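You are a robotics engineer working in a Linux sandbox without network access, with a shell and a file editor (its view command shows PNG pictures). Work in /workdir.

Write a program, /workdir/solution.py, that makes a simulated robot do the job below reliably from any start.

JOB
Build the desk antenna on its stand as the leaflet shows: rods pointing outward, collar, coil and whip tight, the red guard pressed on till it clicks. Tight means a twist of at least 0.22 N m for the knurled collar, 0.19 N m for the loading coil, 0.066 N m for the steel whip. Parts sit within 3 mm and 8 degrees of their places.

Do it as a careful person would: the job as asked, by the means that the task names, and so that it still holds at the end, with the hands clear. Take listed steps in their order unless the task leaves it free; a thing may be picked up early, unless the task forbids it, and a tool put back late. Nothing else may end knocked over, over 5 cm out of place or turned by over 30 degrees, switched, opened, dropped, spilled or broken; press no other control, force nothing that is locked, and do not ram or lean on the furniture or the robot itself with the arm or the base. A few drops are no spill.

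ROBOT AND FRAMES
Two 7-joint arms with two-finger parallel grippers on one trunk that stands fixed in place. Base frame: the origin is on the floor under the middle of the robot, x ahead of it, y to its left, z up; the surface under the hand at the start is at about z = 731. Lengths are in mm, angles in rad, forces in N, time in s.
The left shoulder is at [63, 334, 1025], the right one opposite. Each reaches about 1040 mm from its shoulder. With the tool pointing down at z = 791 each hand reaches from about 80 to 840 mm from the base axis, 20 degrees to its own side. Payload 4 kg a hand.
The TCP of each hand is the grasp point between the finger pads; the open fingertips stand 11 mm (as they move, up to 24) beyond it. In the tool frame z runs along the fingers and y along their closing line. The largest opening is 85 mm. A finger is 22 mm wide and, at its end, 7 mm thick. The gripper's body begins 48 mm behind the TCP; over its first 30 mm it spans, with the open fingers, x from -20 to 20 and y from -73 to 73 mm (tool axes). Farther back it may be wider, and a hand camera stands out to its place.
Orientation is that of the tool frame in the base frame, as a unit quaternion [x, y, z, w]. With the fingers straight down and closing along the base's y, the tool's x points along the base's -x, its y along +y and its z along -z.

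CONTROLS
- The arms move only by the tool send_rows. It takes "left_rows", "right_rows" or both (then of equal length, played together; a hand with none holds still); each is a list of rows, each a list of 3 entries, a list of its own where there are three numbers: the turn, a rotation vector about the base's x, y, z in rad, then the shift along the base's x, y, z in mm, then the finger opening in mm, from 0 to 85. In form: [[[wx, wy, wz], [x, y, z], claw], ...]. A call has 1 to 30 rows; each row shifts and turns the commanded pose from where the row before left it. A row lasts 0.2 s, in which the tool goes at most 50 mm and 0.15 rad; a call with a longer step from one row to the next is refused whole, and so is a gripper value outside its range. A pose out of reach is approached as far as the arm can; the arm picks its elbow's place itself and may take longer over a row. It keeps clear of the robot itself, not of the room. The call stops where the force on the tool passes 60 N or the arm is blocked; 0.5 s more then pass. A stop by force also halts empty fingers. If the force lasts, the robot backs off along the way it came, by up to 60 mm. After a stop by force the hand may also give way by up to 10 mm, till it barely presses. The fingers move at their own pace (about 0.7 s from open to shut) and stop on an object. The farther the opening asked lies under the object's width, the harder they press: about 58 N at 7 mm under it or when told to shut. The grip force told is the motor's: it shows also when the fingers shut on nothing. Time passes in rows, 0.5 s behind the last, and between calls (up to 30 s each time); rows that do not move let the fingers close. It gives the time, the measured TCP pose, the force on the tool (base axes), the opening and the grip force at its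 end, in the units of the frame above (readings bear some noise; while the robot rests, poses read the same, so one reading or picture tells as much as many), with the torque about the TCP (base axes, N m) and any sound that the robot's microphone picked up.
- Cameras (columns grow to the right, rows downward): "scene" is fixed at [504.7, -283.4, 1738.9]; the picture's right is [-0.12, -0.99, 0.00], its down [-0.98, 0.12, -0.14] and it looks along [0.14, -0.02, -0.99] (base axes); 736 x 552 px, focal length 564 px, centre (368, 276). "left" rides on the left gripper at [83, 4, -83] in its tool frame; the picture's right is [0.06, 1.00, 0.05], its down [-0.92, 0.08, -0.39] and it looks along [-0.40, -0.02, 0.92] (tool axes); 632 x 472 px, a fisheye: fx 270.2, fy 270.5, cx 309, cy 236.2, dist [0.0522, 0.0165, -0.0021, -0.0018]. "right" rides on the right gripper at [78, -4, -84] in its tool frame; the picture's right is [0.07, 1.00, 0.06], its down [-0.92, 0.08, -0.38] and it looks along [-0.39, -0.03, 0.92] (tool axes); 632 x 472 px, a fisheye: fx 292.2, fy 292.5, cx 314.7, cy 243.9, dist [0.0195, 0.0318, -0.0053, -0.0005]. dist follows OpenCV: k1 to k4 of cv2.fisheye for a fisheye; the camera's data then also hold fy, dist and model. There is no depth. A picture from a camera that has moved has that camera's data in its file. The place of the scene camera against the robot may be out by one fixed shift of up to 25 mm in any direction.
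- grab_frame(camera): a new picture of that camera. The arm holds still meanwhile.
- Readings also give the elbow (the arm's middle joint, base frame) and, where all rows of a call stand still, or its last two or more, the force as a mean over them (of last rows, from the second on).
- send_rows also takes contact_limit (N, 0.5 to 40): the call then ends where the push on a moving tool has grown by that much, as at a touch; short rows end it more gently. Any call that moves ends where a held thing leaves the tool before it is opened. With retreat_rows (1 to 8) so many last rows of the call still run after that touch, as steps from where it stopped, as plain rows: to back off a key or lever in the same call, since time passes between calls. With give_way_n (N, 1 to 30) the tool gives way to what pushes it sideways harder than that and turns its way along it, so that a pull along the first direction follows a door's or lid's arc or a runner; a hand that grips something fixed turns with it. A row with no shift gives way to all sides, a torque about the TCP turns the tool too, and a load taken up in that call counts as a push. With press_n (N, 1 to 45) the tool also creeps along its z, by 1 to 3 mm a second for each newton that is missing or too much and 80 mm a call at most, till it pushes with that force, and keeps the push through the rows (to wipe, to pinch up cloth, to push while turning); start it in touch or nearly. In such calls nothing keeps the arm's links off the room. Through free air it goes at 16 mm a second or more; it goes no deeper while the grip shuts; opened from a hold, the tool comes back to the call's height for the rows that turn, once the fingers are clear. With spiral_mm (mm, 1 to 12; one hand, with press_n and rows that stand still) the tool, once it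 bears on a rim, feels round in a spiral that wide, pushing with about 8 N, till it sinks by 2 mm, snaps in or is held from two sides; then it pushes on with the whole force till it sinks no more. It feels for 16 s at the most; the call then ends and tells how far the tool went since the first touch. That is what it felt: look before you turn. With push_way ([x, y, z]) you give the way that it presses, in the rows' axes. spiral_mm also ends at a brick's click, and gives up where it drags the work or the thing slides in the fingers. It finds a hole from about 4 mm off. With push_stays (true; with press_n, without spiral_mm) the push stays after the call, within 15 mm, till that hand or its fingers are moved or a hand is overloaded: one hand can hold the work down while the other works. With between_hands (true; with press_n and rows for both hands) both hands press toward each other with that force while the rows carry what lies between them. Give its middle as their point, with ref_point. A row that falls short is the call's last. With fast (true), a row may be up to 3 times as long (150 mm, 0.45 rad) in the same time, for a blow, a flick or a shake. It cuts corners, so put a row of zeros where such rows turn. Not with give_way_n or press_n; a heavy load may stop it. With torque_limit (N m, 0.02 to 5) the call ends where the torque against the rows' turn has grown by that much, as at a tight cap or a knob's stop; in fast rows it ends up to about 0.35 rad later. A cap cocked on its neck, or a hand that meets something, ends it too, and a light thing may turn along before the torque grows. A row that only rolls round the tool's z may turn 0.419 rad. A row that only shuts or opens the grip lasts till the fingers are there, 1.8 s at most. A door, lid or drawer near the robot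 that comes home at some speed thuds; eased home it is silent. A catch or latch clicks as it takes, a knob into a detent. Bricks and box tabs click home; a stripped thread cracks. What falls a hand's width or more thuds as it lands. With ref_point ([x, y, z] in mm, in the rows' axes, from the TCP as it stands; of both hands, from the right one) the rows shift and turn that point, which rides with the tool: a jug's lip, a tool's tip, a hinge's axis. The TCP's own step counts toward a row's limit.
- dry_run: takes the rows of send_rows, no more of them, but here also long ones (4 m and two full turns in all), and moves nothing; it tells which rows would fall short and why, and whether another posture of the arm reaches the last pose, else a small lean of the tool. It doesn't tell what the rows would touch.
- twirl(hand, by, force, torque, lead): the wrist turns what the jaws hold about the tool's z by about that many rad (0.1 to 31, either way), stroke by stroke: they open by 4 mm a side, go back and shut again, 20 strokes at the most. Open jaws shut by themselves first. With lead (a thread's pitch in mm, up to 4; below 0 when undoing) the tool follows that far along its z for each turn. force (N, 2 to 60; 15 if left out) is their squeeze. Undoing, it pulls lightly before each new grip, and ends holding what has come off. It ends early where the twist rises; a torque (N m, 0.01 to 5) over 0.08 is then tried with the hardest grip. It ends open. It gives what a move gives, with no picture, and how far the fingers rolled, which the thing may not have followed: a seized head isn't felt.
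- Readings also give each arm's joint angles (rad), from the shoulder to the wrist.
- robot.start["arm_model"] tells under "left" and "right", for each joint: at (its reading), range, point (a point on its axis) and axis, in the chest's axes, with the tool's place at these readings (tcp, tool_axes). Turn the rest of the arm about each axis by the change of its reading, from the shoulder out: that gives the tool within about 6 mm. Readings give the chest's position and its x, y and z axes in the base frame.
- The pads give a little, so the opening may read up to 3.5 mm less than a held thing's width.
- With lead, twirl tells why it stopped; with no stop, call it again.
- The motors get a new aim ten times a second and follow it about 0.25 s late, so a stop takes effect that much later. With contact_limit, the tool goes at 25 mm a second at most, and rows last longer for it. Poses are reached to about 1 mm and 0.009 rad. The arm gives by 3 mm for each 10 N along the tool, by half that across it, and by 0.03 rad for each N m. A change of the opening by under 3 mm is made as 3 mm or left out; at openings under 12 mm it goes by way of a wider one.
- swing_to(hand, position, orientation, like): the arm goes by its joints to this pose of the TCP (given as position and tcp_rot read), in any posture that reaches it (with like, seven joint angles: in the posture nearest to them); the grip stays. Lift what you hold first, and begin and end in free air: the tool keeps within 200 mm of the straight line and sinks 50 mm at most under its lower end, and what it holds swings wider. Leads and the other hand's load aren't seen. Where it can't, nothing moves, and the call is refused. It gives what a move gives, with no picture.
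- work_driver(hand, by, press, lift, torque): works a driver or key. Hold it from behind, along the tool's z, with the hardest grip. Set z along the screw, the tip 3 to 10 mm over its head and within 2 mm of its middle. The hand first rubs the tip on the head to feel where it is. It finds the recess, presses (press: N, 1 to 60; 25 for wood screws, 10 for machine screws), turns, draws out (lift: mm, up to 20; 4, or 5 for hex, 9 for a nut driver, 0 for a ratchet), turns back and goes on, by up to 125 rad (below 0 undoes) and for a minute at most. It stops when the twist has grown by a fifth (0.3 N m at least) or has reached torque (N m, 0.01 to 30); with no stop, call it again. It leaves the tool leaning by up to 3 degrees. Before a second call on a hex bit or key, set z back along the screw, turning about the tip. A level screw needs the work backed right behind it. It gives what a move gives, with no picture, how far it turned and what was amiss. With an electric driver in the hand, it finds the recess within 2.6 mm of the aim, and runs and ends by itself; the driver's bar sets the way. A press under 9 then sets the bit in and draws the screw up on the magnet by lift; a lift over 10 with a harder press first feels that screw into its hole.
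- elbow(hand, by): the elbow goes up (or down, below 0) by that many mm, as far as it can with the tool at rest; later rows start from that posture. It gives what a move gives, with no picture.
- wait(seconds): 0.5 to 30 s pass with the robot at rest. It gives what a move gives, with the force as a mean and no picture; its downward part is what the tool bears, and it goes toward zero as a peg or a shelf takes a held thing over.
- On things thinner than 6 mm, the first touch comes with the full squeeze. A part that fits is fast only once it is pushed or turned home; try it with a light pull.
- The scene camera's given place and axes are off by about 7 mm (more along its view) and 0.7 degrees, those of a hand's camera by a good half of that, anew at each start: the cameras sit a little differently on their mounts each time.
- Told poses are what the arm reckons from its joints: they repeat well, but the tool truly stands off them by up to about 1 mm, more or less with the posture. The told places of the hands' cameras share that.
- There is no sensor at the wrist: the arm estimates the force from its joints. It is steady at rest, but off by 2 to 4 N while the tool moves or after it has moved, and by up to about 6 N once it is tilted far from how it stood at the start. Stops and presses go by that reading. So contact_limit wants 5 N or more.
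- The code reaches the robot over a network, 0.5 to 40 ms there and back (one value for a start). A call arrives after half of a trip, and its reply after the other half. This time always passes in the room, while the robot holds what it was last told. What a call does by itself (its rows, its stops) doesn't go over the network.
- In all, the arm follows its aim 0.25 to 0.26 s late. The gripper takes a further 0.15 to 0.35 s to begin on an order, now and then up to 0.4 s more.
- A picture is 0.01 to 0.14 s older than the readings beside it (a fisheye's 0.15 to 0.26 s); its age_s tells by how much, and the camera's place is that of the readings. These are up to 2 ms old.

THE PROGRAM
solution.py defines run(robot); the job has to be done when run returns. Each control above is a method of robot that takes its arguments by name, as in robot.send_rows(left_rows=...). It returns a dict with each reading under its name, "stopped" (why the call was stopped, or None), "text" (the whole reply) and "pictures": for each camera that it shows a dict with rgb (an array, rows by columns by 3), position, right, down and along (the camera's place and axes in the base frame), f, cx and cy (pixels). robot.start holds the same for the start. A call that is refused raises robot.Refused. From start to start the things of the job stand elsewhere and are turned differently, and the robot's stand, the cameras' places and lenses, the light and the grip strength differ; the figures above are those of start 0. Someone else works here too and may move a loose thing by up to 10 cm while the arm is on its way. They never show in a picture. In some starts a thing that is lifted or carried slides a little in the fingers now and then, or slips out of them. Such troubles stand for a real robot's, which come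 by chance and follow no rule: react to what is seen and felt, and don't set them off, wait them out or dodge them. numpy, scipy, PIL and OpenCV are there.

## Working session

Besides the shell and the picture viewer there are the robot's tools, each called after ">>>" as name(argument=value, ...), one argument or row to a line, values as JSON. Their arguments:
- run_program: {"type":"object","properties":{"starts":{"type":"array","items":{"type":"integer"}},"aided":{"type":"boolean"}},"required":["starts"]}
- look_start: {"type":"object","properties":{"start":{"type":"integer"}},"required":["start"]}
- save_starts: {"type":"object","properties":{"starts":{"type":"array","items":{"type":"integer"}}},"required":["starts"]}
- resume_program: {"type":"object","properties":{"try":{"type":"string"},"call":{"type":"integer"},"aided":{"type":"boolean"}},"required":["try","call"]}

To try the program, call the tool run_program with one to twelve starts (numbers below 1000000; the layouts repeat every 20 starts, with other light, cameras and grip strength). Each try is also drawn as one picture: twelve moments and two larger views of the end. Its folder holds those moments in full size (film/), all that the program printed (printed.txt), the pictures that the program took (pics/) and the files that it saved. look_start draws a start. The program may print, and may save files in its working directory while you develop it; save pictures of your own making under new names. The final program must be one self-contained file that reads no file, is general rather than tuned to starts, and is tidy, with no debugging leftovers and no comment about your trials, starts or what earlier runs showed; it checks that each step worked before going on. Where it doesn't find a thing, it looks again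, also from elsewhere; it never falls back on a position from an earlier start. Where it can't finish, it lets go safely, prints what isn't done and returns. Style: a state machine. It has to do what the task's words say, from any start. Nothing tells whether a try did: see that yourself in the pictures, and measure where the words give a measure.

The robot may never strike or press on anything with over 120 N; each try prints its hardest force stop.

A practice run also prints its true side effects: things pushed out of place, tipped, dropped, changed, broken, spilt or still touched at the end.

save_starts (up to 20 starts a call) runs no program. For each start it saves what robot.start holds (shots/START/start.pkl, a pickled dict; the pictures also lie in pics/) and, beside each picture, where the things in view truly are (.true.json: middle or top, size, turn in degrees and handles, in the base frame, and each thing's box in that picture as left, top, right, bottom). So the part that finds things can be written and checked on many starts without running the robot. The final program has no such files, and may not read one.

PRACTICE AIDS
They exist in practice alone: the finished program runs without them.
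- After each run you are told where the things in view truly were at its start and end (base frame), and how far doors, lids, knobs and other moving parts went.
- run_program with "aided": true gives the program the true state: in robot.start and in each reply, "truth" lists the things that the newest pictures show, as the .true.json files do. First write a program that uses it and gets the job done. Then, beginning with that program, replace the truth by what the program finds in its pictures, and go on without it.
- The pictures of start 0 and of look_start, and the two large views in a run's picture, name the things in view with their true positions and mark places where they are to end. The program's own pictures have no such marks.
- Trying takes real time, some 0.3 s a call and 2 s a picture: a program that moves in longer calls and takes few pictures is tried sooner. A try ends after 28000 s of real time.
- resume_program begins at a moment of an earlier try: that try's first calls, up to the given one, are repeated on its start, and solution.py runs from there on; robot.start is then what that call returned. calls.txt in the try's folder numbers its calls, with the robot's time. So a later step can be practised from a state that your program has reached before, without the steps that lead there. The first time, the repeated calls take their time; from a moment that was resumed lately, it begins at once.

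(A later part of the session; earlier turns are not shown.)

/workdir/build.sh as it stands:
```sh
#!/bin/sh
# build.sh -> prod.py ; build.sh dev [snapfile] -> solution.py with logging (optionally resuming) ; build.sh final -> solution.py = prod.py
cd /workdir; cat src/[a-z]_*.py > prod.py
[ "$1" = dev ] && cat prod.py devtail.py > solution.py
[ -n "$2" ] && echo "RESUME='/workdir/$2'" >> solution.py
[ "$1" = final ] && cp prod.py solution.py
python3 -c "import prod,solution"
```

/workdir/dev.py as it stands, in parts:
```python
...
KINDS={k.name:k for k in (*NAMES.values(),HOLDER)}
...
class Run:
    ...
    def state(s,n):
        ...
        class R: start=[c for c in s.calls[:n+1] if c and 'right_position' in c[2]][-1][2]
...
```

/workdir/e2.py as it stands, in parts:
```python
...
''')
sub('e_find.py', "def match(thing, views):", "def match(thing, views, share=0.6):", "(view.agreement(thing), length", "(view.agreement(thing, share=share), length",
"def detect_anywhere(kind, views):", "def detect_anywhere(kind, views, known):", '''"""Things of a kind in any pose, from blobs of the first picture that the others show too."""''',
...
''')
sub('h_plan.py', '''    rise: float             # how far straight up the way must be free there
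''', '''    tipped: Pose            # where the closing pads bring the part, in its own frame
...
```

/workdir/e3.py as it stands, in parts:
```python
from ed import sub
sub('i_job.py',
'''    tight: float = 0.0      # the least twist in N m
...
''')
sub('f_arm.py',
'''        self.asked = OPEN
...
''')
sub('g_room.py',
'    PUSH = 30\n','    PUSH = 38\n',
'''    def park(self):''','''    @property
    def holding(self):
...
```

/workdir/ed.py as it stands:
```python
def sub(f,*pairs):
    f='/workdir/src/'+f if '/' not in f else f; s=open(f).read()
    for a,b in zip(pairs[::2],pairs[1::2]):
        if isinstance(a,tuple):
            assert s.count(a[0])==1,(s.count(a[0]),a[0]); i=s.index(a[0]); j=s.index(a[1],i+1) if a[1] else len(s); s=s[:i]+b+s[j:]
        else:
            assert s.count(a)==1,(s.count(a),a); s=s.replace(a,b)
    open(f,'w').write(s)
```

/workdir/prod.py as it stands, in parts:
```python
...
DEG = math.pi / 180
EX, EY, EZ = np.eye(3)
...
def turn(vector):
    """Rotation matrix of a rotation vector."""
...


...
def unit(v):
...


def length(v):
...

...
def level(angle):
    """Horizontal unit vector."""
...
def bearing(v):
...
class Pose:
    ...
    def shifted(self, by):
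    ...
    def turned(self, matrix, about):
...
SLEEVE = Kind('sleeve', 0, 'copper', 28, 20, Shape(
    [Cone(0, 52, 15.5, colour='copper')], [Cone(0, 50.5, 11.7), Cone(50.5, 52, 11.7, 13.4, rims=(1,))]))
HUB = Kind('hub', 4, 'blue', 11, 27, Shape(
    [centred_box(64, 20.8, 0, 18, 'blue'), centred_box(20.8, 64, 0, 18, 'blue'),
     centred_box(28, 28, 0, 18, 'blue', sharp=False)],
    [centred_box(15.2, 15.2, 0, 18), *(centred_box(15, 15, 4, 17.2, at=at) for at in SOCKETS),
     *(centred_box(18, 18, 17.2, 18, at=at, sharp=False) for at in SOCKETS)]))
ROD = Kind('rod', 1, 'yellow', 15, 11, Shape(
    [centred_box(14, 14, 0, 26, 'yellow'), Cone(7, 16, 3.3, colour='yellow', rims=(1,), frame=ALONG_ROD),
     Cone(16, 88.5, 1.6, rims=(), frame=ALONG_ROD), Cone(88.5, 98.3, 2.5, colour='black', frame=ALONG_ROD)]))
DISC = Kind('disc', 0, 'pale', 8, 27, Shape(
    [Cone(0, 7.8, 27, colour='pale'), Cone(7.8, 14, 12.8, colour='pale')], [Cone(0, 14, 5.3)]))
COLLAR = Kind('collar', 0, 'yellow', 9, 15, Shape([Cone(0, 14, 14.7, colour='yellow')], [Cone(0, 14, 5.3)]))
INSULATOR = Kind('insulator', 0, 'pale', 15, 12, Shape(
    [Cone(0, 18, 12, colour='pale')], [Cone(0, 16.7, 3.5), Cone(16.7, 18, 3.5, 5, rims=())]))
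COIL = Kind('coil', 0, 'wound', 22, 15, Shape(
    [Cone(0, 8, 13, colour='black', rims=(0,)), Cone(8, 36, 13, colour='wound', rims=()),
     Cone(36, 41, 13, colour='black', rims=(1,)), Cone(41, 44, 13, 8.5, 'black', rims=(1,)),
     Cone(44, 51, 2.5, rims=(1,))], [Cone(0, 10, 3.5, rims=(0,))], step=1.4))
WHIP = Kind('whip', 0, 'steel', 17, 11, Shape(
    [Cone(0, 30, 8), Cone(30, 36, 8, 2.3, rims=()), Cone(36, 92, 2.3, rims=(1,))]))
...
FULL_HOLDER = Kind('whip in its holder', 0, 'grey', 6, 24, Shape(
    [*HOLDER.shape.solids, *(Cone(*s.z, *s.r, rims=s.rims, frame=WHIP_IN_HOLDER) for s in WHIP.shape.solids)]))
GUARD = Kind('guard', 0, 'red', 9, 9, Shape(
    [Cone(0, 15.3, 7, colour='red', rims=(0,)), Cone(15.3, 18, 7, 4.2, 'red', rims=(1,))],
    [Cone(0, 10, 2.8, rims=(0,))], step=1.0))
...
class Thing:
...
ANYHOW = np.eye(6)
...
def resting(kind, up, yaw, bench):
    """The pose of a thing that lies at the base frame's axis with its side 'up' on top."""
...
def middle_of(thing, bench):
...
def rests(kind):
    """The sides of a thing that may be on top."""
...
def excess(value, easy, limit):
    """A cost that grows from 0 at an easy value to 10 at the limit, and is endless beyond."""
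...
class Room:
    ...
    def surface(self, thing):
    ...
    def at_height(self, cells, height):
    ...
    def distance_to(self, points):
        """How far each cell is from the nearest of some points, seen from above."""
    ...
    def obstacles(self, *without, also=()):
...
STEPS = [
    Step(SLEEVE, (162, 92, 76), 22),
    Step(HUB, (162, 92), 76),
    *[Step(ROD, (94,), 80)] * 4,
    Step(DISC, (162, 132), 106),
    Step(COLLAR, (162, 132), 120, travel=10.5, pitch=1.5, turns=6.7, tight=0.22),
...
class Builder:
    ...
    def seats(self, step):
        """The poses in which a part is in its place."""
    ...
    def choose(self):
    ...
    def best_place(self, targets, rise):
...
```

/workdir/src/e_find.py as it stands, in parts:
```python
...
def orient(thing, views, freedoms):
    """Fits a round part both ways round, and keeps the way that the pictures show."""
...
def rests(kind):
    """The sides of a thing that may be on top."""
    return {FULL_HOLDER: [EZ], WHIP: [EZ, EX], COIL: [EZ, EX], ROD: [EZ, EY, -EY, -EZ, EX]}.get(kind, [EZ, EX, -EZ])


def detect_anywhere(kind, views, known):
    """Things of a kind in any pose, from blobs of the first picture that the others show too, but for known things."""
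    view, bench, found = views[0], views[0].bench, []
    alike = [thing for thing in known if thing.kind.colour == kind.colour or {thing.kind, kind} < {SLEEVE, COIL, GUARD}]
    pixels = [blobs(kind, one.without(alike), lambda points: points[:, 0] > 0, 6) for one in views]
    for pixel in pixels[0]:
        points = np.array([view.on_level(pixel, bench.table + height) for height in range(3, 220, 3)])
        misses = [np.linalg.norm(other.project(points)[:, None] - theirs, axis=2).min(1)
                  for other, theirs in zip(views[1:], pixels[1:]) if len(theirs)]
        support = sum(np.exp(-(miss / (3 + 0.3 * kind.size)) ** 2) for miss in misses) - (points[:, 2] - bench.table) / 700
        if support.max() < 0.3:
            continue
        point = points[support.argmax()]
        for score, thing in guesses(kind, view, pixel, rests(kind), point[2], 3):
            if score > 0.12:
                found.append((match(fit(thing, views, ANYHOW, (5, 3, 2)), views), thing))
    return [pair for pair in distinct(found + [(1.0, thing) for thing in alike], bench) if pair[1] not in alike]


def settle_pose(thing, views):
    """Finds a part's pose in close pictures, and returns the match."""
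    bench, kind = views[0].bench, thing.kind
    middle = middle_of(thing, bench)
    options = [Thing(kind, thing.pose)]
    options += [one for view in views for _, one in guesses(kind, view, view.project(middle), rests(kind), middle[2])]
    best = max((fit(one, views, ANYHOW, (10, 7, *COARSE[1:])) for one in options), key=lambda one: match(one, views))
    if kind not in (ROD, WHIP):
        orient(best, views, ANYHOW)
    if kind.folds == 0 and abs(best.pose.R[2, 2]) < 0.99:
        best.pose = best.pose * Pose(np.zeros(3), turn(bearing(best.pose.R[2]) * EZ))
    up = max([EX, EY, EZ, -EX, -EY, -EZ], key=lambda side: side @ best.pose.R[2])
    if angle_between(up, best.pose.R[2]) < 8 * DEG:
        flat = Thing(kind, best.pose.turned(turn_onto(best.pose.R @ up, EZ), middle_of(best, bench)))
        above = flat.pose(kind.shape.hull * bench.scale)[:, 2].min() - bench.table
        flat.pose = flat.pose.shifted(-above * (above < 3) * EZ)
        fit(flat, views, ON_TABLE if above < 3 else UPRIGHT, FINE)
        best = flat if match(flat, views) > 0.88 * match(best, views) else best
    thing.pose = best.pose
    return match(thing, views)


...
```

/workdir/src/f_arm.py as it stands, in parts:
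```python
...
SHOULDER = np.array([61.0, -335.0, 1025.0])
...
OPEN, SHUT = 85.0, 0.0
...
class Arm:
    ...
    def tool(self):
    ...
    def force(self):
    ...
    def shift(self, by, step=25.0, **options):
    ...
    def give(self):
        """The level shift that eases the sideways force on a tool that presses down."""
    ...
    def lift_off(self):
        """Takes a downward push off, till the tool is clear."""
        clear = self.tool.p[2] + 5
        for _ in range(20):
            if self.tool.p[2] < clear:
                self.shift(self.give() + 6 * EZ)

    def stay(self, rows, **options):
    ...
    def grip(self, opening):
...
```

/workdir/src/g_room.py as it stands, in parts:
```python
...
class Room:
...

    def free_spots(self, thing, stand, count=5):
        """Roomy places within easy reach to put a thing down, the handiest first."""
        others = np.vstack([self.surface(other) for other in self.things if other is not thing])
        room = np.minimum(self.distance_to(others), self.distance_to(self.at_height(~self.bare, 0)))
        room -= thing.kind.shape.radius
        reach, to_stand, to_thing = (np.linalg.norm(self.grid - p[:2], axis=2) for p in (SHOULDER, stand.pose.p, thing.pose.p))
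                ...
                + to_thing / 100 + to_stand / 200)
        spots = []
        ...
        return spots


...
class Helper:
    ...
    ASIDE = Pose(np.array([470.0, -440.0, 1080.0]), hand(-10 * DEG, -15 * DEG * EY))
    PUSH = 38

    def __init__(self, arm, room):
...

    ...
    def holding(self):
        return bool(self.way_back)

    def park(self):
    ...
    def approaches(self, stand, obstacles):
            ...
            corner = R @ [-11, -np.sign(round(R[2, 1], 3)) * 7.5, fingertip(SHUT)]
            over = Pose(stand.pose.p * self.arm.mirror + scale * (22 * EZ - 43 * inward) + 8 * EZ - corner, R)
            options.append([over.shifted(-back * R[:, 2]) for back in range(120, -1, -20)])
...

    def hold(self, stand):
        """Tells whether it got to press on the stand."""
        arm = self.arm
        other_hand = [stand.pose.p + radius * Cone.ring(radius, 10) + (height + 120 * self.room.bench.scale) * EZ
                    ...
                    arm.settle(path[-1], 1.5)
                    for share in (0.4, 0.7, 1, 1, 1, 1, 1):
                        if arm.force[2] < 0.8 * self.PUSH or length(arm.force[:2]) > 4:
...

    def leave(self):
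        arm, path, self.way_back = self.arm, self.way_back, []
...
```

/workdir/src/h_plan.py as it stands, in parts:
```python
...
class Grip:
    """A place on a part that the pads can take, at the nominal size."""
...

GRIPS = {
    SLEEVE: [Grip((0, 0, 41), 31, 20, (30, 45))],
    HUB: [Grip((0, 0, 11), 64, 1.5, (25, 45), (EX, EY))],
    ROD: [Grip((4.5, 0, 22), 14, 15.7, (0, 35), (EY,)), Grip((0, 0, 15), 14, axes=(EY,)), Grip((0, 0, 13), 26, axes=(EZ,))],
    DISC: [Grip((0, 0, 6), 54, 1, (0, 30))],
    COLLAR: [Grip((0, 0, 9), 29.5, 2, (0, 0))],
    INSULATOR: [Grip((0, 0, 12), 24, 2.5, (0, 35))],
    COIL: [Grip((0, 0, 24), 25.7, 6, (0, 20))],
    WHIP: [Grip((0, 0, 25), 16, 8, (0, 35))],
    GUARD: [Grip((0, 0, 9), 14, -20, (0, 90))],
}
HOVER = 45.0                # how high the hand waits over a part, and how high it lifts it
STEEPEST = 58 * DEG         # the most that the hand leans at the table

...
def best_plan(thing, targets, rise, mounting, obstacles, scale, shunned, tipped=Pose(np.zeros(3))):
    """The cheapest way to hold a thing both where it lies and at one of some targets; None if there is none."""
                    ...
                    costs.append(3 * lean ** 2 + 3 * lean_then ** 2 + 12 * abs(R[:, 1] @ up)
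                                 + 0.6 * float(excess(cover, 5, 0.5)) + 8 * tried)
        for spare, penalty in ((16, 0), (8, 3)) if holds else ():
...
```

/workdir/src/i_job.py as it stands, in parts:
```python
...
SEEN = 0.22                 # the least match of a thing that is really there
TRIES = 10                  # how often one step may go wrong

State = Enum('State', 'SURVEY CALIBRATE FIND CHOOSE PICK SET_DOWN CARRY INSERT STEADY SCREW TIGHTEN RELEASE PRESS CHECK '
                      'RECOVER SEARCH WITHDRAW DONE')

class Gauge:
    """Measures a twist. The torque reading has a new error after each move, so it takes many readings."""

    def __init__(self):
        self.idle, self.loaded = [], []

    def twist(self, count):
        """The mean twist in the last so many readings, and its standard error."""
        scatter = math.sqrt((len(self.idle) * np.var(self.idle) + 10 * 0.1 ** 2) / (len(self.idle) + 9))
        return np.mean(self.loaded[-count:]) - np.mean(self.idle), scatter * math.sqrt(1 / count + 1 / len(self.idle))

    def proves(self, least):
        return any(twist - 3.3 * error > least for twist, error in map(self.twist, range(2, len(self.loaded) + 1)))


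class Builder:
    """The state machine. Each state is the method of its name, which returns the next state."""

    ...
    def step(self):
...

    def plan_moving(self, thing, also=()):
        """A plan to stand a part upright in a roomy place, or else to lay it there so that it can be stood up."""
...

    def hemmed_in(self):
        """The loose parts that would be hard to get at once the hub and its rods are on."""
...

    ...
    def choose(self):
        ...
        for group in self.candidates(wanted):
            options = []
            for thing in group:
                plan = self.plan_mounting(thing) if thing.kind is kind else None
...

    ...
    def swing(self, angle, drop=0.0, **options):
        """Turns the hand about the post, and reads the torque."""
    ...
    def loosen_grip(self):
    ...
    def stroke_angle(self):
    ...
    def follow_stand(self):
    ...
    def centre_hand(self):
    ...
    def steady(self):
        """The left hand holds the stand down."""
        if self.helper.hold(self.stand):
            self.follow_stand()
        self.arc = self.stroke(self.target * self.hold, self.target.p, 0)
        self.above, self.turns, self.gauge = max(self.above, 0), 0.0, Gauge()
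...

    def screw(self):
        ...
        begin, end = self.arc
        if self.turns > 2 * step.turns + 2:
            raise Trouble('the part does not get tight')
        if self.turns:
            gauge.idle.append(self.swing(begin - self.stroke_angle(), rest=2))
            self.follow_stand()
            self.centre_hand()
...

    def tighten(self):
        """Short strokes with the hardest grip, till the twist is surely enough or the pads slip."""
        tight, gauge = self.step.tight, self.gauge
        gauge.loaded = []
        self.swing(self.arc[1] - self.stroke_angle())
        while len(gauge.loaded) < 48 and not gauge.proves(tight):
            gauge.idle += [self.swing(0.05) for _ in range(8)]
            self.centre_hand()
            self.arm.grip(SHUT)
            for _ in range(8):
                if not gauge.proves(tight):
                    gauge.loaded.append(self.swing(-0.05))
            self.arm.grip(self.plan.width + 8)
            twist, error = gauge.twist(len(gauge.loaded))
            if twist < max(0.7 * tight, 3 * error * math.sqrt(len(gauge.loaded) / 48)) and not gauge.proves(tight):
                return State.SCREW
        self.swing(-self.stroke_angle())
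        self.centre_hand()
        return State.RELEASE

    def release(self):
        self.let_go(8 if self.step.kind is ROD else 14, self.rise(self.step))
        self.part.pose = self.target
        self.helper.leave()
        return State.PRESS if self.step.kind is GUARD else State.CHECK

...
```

```bash
cd /workdir && cat > e4.py <<'E'
from ed import sub
sub('i_job.py',
('''class Gauge:''','''class Builder:'''),
'''class Gauge:
    """Measures a twist. The torque reading has a new error after each move, so it takes many readings."""
    SCATTER = 0.11

    def __init__(self):
        self.idle, self.loaded = [], []

    def twist(self, count):
        """The mean twist in the last so many readings, and its standard error."""
        return np.mean(self.loaded[-count:]) - np.mean(self.idle), self.SCATTER * math.sqrt(1 / count + 1 / len(self.idle))

    def proves(self, least):
        return any(twist - 3.3 * error > least for twist, error in map(self.twist, range(1, len(self.loaded) + 1)))


''',
'''        if self.turns > 2 * step.turns + 2:
''','''        if self.turns > step.turns + SPARE_TURNS:
''',
'''TRIES = 10 ''','''SPARE_TURNS = 6             # how much longer than it should a part is screwed at the most
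TRIES = 10 ''',
('''    def tighten(self):''','''    def release(self):'''),
'''    def tighten(self):
        """Short strokes with the hardest grip, till the twist is surely enough or the pads have slipped for long."""
        tight, gauge, angle = self.step.tight, self.gauge, 0.1 if self.helper.holding else 0.03
        gauge.loaded = []
        self.swing(self.arc[1] - self.stroke_angle())
        while self.turns < self.step.turns + SPARE_TURNS:
            gauge.idle += [self.swing(angle) for _ in range(7)]
            self.follow_stand()
            self.centre_hand()
            self.arm.grip(SHUT)
            for _ in range(7):
                if not gauge.proves(tight):
                    gauge.loaded.append(self.swing(-angle))
                    self.turns += angle / (2 * math.pi)
            self.loosen_grip()
            twist, error = gauge.twist(len(gauge.loaded))
            if gauge.proves(0.9 * tight) or len(gauge.loaded) > 20 and error < 0.3 * tight < twist - 0.5 * tight:
                self.swing(-self.stroke_angle())
                self.centre_hand()
                return State.RELEASE
            if twist < 0.5 * tight:
                break
        return State.SCREW

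''')
sub('f_arm.py',
'''                self.shift(self.give() + 6 * EZ)
''','''                self.shift(self.give() + 6 * EZ, contact_limit=40)
''')
sub('g_room.py',
'    PUSH = 38\n','    PUSH = 30\n',
'''        return bool(self.way_back)
''','''        return bool(self.way_back) and self.arm.force[2] > 0.5 * self.PUSH
''',
('''                    for share in (0.4''','''    def leave'''),
'''                    self.press()
                    return

    def press(self):
        """The push leans toward the shoulder, or the stretched arm would shove the stand away."""
        arm = self.arm
        way = unit(0.4 * level(bearing(SHOULDER - arm.tool.p)) - EZ) * arm.mirror
        for _ in range(3):
            if self.way_back and arm.force[2] < 0.7 * self.PUSH:
                arm.stay(6, press_n=self.PUSH, push_way=way.tolist(), push_stays=True)

''',
'''        """Tells whether it got to press on the stand."""
''','',
'''43 * inward) + 8 * EZ - corner''','''41 * inward) + 6 * EZ - corner''')
sub('i_job.py',
'''        if self.helper.hold(self.stand):
            self.follow_stand()
''','''        self.helper.hold(self.stand)
        self.follow_stand()
''',
'''            gauge.idle.append(self.swing(begin - self.stroke_angle(), rest=2))
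''','''            self.helper.press()
            gauge.idle.append(self.swing(begin - self.stroke_angle(), rest=2))
''')
E
python3 e4.py && ./build.sh dev; grep -e '^= search' -e '^= choose' runs/019_start3/log.txt runs/019_start4/log.txt | sed 's/  */ /g; s/runs.019_//; s/.log.txt//'; ls runs/019_start3/snap | sort -n | tail -4;  ls runs/019_start4/snap | sort -n | tail -4
```

```text
start3:= choose sleeve [ 690.4 -415.3 743.7] mount=True cost 1.9 lean 30>30 open+16
start3:= choose hub [ 446.9 -308.5 743.7] mount=True cost 1.7 lean 25>25 open+16
start3:= choose rod [ 579.1 -600.6 743.7] mount=True cost 4.4 lean 10>10 open+16
start3:= choose rod [ 554.2 -126.3 743.7] mount=True cost 4.4 lean 10>10 open+16
start3:= choose rod [ 755.9 -373.1 743.7] mount=True cost 8.6 lean 5>5 open+16
start3:= choose rod [ 788.9 -644.6 743.7] mount=False cost 5.4 lean 15>15 open+16
start3:= search [ 727.6 -658.8 750.4] up [ -0. -10. -0.] rod[0.3 0.5 0.4] y149 t90
start3:= choose whip [ 768.4 -566.5 749.4] mount=False cost 2.1 lean 15>15 open+16
start3:= search [ 727.6 -658.7 750.4] up [ 0. -10. -0.] rod[0.3 0.5 0.4] y149 t90
start3:= search [ 727.8 -658.6 750.4] up [ -0. -10. -0.] rod[0.4 0.4 0.4] y149 t90
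start3:= search [ 727.5 -658.7 750.4] up [ 0. -10. -0.] rod[0.1 0.4 0.4] y149 t90
start3:= search [ 727.4 -658.6 750.4] up [ -0. -10. -0.] rod[0.1 0.6 0.4] y149 t90
start3:= search [ 727.5 -658.8 750.4] up [ 0. -10. -0.] rod[0.1 0.3 0.4] y149 t90
start3:= search [ 727.6 -658.5 750.4] up [ -0. -10. -0.] rod[0.3 0.6 0.4] y149 t90
start3:= search [ 727.7 -658.5 750.4] up [ -0. -10. -0.] rod[0.2 0.5 0.4] y149 t90
start3:= search [ 727.8 -658.5 750.4] up [ 0. -10. -0.] rod[0.4 0.5 0.4] y149 t90
start3:= search [ 727.7 -658.4 750.4] up [ -0. -10. -0.] rod[0.3 0.6 0.4] y149 t90
start4:= choose rod [ 747. -209.3 728.6] mount=False cost 11.1 lean 10>10 open+8
start4:= choose guard [ 766.8 -451.3 736. ] mount=False cost 3.8 lean 15>15 open+16
start4:= search [ 576. -433.6 735.7] up [10. 0. 0.] guar[-0.4 -0.7 -0.3] y30 t90
start4:= choose insulator [ 851.8 -407.8 728.6] mount=False cost 1.2 lean 20>20 open+16
start4:= choose sleeve [ 641.1 -141.6 728.6] mount=True cost 1.8 lean 30>30 open+16
start4:= choose hub [ 484.8 -155. 728.6] mount=True cost 2.2 lean 30>30 open+16
start4:= choose rod [488.6 29.1 728.6] mount=True cost 4.4 lean 10>10 open+16
start4:= choose rod [ 479.4 -375.7 728.6] mount=True cost 4.6 lean 10>10 open+16
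start4:= choose rod [ 440.6 -411.5 728.6] mount=True cost 8.7 lean 15>15 open+16
start4:= choose rod [ 601.6 -346. 728.6] mount=False cost 5.0 lean 35>35 open+16
start4:= search [ 601.7 -346.3 728.6] up [-0. -0. 10.] rod[-0.2 -0.9 -0.2] y107 t0
start4:= choose rod [ 601.7 -346.3 728.6] mount=False cost 4.7 lean 35>35 open+16
start4:= choose rod [ 496.3 -361.3 728.6] mount=True cost 8.4 lean 10>10 open+16
start4:= search [ 512.7 -363.7 735.7] up [-0. 10. -0.] rod[ 0.2 -0.7 -0.3] y104 t90
start4:= choose guard [ 576. -433.6 735.7] mount=False cost 3.1 lean 0>0 open+16
start4:= search [ 512.6 -363.7 735.7] up [-0. 10. -0.] rod[-0. -0.7 -0.3] y104 t90
start4:= search [ 512.8 -363.6 735.7] up [-0. 10. -0.] rod[ 0.5 -0.6 -0.3] y104 t90
start4:= search [ 512.7 -363.6 735.7] up [-0. 10. -0.] rod[ 0.3 -0.6 -0.3] y104 t90
start4:= search [ 513.2 -364.1 735.7] up [-0. 10. -0.] rod[ 0.4 -1.1 -0.3] y104 t90
start4:= search [ 512.8 -363.8 735.7] up [-0. 10. -0.] rod[ 0.1 -0.8 -0.3] y104 t90
start4:= search [ 512.7 -363.5 735.7] up [-0. 10. -0.] rod[ 0.4 -0.5 -0.3] y104 t90
start4:= search [ 512.8 -363.6 735.7] up [-0. 10. -0.] rod[ 0.1 -0.6 -0.3] y104 t90
start4:= search [ 512.6 -363.6 735.7] up [-0. 10. -0.] rod[ 0.3 -0.6 -0.3] y104 t90
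330_search.pkl
345_choose.pkl
345_recover.pkl
345_withdraw.pkl
431_search.pkl
448_choose.pkl
448_recover.pkl
448_withdraw.pkl
```

```bash
cd /workdir && python3 - <<'E'
from ed import sub
sub('h_plan.py',''' Grip((0, 0, 13), 26, axes=(EZ,))],''','''
          Grip((4, 4, 13), 26, axes=(EZ,)), Grip((4, -4, 13), 26, axes=(EZ,))],''')
E
./build.sh dev; cat > t18.py <<'E'
from dev import *
rng=np.random.default_rng(int(sys.argv[1])); which=sys.argv[2].split(','); reps=int(sys.argv[3])
runs={n:Run(f'014_start{n}') for n in (1,2,3,4,5,7,9,10)}
UP={(0,0,1):'Z',(0,0,-1):'-Z',(1,0,0):'X',(0,1,0):'Y',(0,-1,0):'-Y'}
def scene(kind):
    n=rng.choice(list(runs)); R=runs[n]
    first=min(int(os.path.basename(f).split('_')[0]) for f in glob.glob(R.dir+'/snap/*_pick.pkl'))
    B=R.state(first); B.unsure=[]; B.mounted=[]; B.shunned=[]; B.put_aside=[]
    idx=rng.choice([i for i,s in enumerate(STEPS) if s.kind is kind])
    for s in STEPS[:idx]:
        t=[x for x in B.loose if x.kind is s.kind][0]; S=B.seats(s); t.pose=S[rng.integers(len(S))]; B.loose.remove(t); B.mounted.append(t)
    B.hemmed_in=lambda:[]
    return n,B,[x for x in B.loose if x.kind is kind][0]
def chain(B,t):
    out=[]
    for x in [x for x in B.loose if x.kind is t.kind and x is not t]: B.loose.remove(x)
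    for i in range(6):
        try: B.choose()
        except Trouble: return out+['FAIL']
        p=B.plan; out.append(f"{'' if B.part is t else B.part.kind.name[:4]+':'}{'M' if B.mounting else UP.get(tuple(np.round(p.targets[0].R[2]).astype(int)))}{p.cost:.0f}")
        if B.mounting: return out
        B.hold=p.hold; B.part.pose=B.best_place(p.targets,HOVER); B.hold=None; B.put_aside.append(B.part)
    return out+['LOOP']
if __name__=='__main__':
  for name in which:
    kind=KINDS[name]
    for up in rests(kind):
        line=[]
        for r in range(reps):
            n,B,t=scene(kind); ob=B.room.obstacles(t); was=t.pose.p.copy()
            while True:
                u=rng.uniform(); xy=was*u+(1-u)*B.stand.pose.p+rng.normal(0,45,3)
                t.pose=resting(kind,up,rng.uniform(0,6.28),B.bench).shifted(xy*[1,1,0])
                if ob.tree.query(B.room.surface(t))[0].min()>3 and length((xy-B.stand.pose.p)[:2])>60 and B.room.distance_to(B.room.at_height(B.room.bare,0))[tuple(np.round((xy[:2]-B.room.grid[0,0])/4).astype(int))]<1: break
            gap=ob.tree.query(middle_of(t,B.bench))[0]
            info=f"s{n} r{length((xy-SHOULDER)[:2]):.0f} d{length((xy-B.stand.pose.p)[:2]):.0f} g{gap:.0f}"
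            c=chain(B,t); line.append('>'.join(c)+(f'({info})' if c[-1] in('FAIL','LOOP') else ''))
        print(name,UP[tuple(up.astype(int))],' | '.join(line),flush=True)
E
(timeout 560 python3 t18.py 1 rod,sleeve,hub 5 > v/o1.txt 2>&1 &) ; timeout 560 python3 t18.py 2 disc,collar,insulator,coil,whip,guard 5 > v/o2.txt 2>&1; cat v/o1.txt v/o2.txt
```

```text
rod Z M5 | M5 | M4 | M6 | M4
rod Y X16>Z5>M9 | X31>Z7>M5 | X18>X10>Z6>M4 | X18>X10>Z6>M4 | X23>Z15>M4
rod -Y X21>Z8>M4 | X25>Z17>M4 | X21>X10>Z17>M5 | insu:Z0>whip:Z2>FAIL(s7 r633 d202 g67) | X18>Z17>M4
rod -Z whip:Z2>coil:Z5>disc:Z1>FAIL(s9 r671 d296 g36) | coil:Z9>guar:X3>FAIL(s10 r645 d257 g73) | FAIL(s1 r711 d90 g26) | FAIL(s1 r640 d105 g40) | FAIL(s2 r479 d101 g45)
rod X X10>X10>X10>X10>X10>X10>LOOP(s10 r438 d111 g38) | Z11>M6 | X10>X10>X10>X10>X10>X10>LOOP(s4 r518 d170 g94) | Z34>M5 | X12>X10>X10>X10>X10>X10>LOOP(s10 r519 d167 g29)
sleeve Z M2 | M2 | M2 | M2 | M2
sleeve X rod:Z12>M14 | M9 | Z6>M2 | M8 | X7>X3>X3>X3>X3>X3>LOOP(s10 r322 d85 g53)
sleeve -Z X17>M4 | coll:Z0>FAIL(s1 r577 d97 g33) | X16>M18 | X9>M14 | X11>M4
hub Z M2 | M2 | M2 | M2 | M8
hub X M7 | X3>Z10>M2 | X3>M10 | M9 | X3>X3>X3>X3>X3>X3>LOOP(s5 r701 d211 g52)
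hub -Z guar:X3>insu:Z0>coll:Z0>FAIL(s10 r477 d101 g42) | X12>M5 | coil:Z12>insu:Z0>FAIL(s5 r610 d186 g69) | X15>M4 | coll:Z0>rod:Z0>X9>M19
disc Z M4 | M1 | M1 | M1 | M1
disc X X3>Z11>M2 | X5>Z13>M1 | Z17>M1 | Z23>M1 | X3>Z18>M1
disc -Z FAIL(s7 r568 d142 g86) | X9>Z8>M1 | X16>Z9>M1 | X8>Z20>M0 | whip:Z2>FAIL(s1 r800 d341 g41)
collar Z Z3>M0 | M7 | M0 | M5 | M6
collar X X3>Z8>M0 | X13>Z10>M1 | X6>X3>X3>X3>Z19>M0 | X7>Z8>M1 | coil:Z10>FAIL(s2 r514 d80 g25)
collar -Z coil:X3>FAIL(s3 r728 d125 g67) | FAIL(s2 r587 d266 g107) | X16>Z5>M0 | guar:X3>FAIL(s5 r518 d107 g51) | guar:X3>FAIL(s5 r490 d286 g107)
insulator Z M3 | M6 | M3 | M4 | M20
insulator X X3>X3>Z20>M3 | Z19>M3 | X3>X3>X3>X3>Z14>M3 | X5>Z9>M3 | M26
insulator -Z FAIL(s1 r733 d186 g40) | FAIL(s4 r808 d182 g29) | FAIL(s2 r639 d269 g108) | coil:Z6>FAIL(s1 r639 d171 g107) | FAIL(s4 r823 d199 g15)
coil Z M0 | M0 | M3 | M0 | M0
coil X X14>Z12>M0 | Z5>M0 | Z5>M0 | X3>X3>Z22>M0 | Z4>M0
whip Z M1 | M0 | M1 | M0 | M2
whip X FAIL(s7 r704 d73 g32) | X11>M6 | FAIL(s7 r667 d129 g63) | X4>M15 | X6>Z11>M1
guard Z M0 | M0 | M8 | M0 | M2
guard X FAIL(s4 r737 d67 g16) | M5 | FAIL(s2 r516 d80 g17) | M5 | M6
guard -Z FAIL(s2 r570 d211 g63) | FAIL(s2 r578 d153 g97) | FAIL(s10 r469 d69 g10) | FAIL(s9 r458 d119 g62) | FAIL(s3 r474 d134 g77)
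```

```bash
cd /workdir && cat > e5.py <<'E'
from ed import sub
sub('h_plan.py',('GRIPS = {','HOVER = 45'),'''GRIPS = {
    SLEEVE: [Grip((0, 0, 41), 31, 20, (30, 45)), Grip((0, 0, 11), 31), Grip((6, 0, 26), 52, axes=(EZ,))],
    HUB: [Grip((0, 0, 11), 64, 1.5, (25, 45), (EX, EY)), Grip((4, 0, 5), 64, axes=(EY,))],
    ROD: [Grip((4.5, 0, 22), 14, 15.7, (0, 35), (EY,)), Grip((0, 0, 15), 14, axes=(EY,)), Grip((4, 0, 4), 14, axes=(EY,)),
          Grip((4, 4, 13), 26, axes=(EZ,)), Grip((4, -4, 13), 26, axes=(EZ,))],
    DISC: [Grip((0, 0, 6), 54, 1, (0, 30)), Grip((0, 0, 3), 54)],
    COLLAR: [Grip((0, 0, 9), 29.5, 2, (0, 0)), Grip((0, 0, 10.5), 29.5), Grip((8, 0, 7), 14, axes=(EZ,))],
    INSULATOR: [Grip((0, 0, 12), 24, 2.5, (0, 35)), Grip((0, 0, 14), 24), Grip((6, 0, 9), 18, axes=(EZ,))],
    COIL: [Grip((0, 0, 24), 25.7, 6, (0, 20)), Grip((0, 0, 35), 25.7), Grip((0, 0, 8), 25.7), Grip((0, 0, 25.5), 51, axes=(EZ,))],
    WHIP: [Grip((0, 0, 25), 16, 8, (0, 35)), Grip((0, 0, 8), 16), Grip((0, 0, 50), 4.6), Grip((0, 0, 80), 4.6)],
    GUARD: [Grip((0, 0, 9), 14, -20, (0, 90)), Grip((0, 0, 4), 14), Grip((0, 0, 9), 18, axes=(EZ,))],
}
''','STEEPEST = 58','STEEPEST = 66',
'''    options = []
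    for grip in GRIPS[thing.kind]:''','''    options = []
    for rank, grip in enumerate(GRIPS[thing.kind]):''',
'''+ 0.6 * float(excess(cover, 5, 0.5)) + 8 * tried)''','''+ 0.6 * float(excess(cover, 5, 0.5)) + 8 * tried + rank + 12 * (width < 6))''')
sub('i_job.py',('    def plan_moving(self','    def hemmed_in'),'''    def places(self, thing, up, count=5):
        """Poses of a part in some roomy places, with its side 'up' on top."""
        poses = [resting(thing.kind, up, yaw * DEG, self.bench) for yaw in range(0, 360, 15)]
        return [pose.shifted(spot - pose.R @ thing.kind.shape.middle * [1, 1, 0])
                for spot in self.room.free_spots(thing, self.stand, count) for pose in poses]

    def plan_putting(self, thing, targets, obstacles):
        """A plan to put a part down. A rod that is hard to reach may be taken with the hand leaning sideways."""
        for roll in (0, -20, 20)[:3 if thing.kind is ROD else 1] if targets else ():
            tipped = Pose(abs(roll) / 10 * thing.pose.R[2]).turned(turn(roll * DEG * EX), 15 * EZ)
            plan = best_plan(thing, targets, HOVER, False, obstacles, self.scale, self.shunned, tipped)
            if plan:
                return replace(plan, cost=plan.cost + 0.2 * abs(roll))
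        return None

    def plan_moving(self, thing, also=()):
        """A plan to stand a part upright in a roomy place, or else to lay it there so that it can be stood up."""
        obstacles, upright = self.room.obstacles(thing, also=also), self.places(thing, EZ)
        plan = self.plan_putting(thing, upright, obstacles)
        if plan or thing.pose.R[2, 2] > 0.9:
            return plan
        plan = self.plan_putting(thing, self.places(thing, EX), obstacles)
        if plan and thing.kind is self.step.kind:
            lying = self.places(thing, EX, 2)[::2]
            sequels = [self.plan_putting(Thing(thing.kind, pose), upright, obstacles) for pose in lying]
            least = min([np.inf, *(sequel.cost for sequel in sequels if sequel)])
            handy = [pose for pose, sequel in zip(lying, sequels) if sequel and sequel.cost < least + 6]
            plan = self.plan_putting(thing, handy, obstacles) or plan
        return plan and replace(plan, cost=plan.cost + 3)

''')
sub('g_room.py','def free_spots(self, thing, stand, count=5)','def free_spots(self, thing, stand, count)')
sub('e_find.py',('    return {FULL_HOLDER: [EZ]','\n\n\ndef detect_anywhere'),
'''    if kind in (HUB, DISC, GUARD):
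        return [EZ, EX, -EZ]
    return {FULL_HOLDER: [EZ], ROD: [EZ, EY, -EY, -EZ, EX]}.get(kind, [EZ, EX])''',
'''    if kind not in (ROD, WHIP):
        orient(best, views, ANYHOW)
''','''    if kind not in (ROD, WHIP) and (len(rests(kind)) > 2 or best.pose.R[2, 2] < 0.7):
        orient(best, views, ANYHOW)
''')
E
python3 e5.py; ./build.sh dev; (timeout 570 python3 t18.py 1 rod,sleeve,hub 5 > v/o1.txt 2>&1 &) ; timeout 570 python3 t18.py 2 whip,guard,coil,insulator,collar,disc 5 > v/o2.txt 2>&1; cat v/o1.txt v/o2.txt
```

```text
rod Z M5 | M5 | M4 | M6 | M4
rod Y X13>Z5>M9 | X27>Z7>M5 | X16>Z7>M4 | X14>Z9>M4 | X19>Z9>M4
rod -Y X25>Z8>M4 | X30>Z6>M4 | X29>Z8>M5 | X39>Z6>M4 | X17>Z9>M4
rod -Z X12>M24 | X16>Z6>M4 | FAIL(s1 r711 d90 g26) | FAIL(s1 r640 d105 g40) | X13>Z6>M4
rod X X4>M28 | Z11>M6 | X5>M30 | Z7>M5 | Z17>M4
sleeve Z M2 | M2 | M2 | M2 | M2
sleeve X Z27>M2 | M9 | Z5>M2 | M8 | X7>M15
hub Z M2 | M2 | M2 | M2 | M1
hub X M4 | M15 | M10 | Z8>M2 | M14
hub -Z X9>M4 | X9>M6 | X8>M5 | X9>M4 | FAIL(s7 r843 d185 g51)
whip Z M1 | M2 | M8 | M1 | M0
whip X X3>Z5>M0 | Z10>M1 | X3>Z5>M0 | Z23>M0 | Z10>M1
guard Z M1 | M8 | M1 | M1 | M0
guard X M9 | M6 | M5 | X7>M6 | FAIL(s2 r441 d72 g22)
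guard -Z X22>M6 | FAIL(s9 r435 d80 g23) | FAIL(s4 r705 d113 g52) | FAIL(s7 r573 d129 g73) | FAIL(s3 r485 d135 g78)
coil Z M0 | Z3>M0 | M0 | M0 | Z6>M0
coil X X3>Z11>M0 | Z5>M0 | X3>Z7>M0 | X3>Z8>M0 | X3>Z8>M0
insulator Z M3 | M3 | M3 | M3 | M3
insulator X X21>M9 | X3>M17 | Z7>M3 | Z12>M3 | FAIL(s9 r490 d83 g13)
collar Z M1 | M5 | Z1>M0 | M5 | M1
collar X Z6>M0 | Z6>M0 | X3>Z12>M0 | Z28>M0 | X3>Z6>M1
disc Z M1 | M6 | M1 | M1 | M1
disc X M15 | X3>M12 | Z9>M1 | Z41>M1 | M19
disc -Z coil:X7>FAIL(s4 r739 d230 g117) | X8>M17 | X9>M14 | X17>Z11>M1 | coil:Z5>insu:Z0>FAIL(s9 r545 d141 g77)
```

```bash
cd /workdir && ls && wc -l src/*
```

```text
build.sh
cal0.npy
cal10.npy
dev.py
devtail.py
e1.py
e2.py
e3.py
e4.py
e5.py
ed.py
exp.py
fin.py
hd.py
lg.sh
lib0.py
lib1.py
m1.py
m2.py
mont.py
pics
prod.py
runs
sh.sh
shots
showtrue.py
solution.py
src
start0
t1.py
t10.py
t11.py
t12.py
t13.py
t14.py
t15.py
t16.py
t17.py
t18.py
t2.py
t3.py
t4.py
t5.py
t6.py
t7.py
t8.py
t9.py
tw.py
v
vis0.py
xtra1.py
    85 src/a_head.py
   128 src/b_shapes.py
    60 src/c_kit.py
   292 src/d_sight.py
   210 src/e_find.py
   201 src/f_arm.py
   242 src/g_room.py
   135 src/h_plan.py
   743 src/i_job.py
  2096 total
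```

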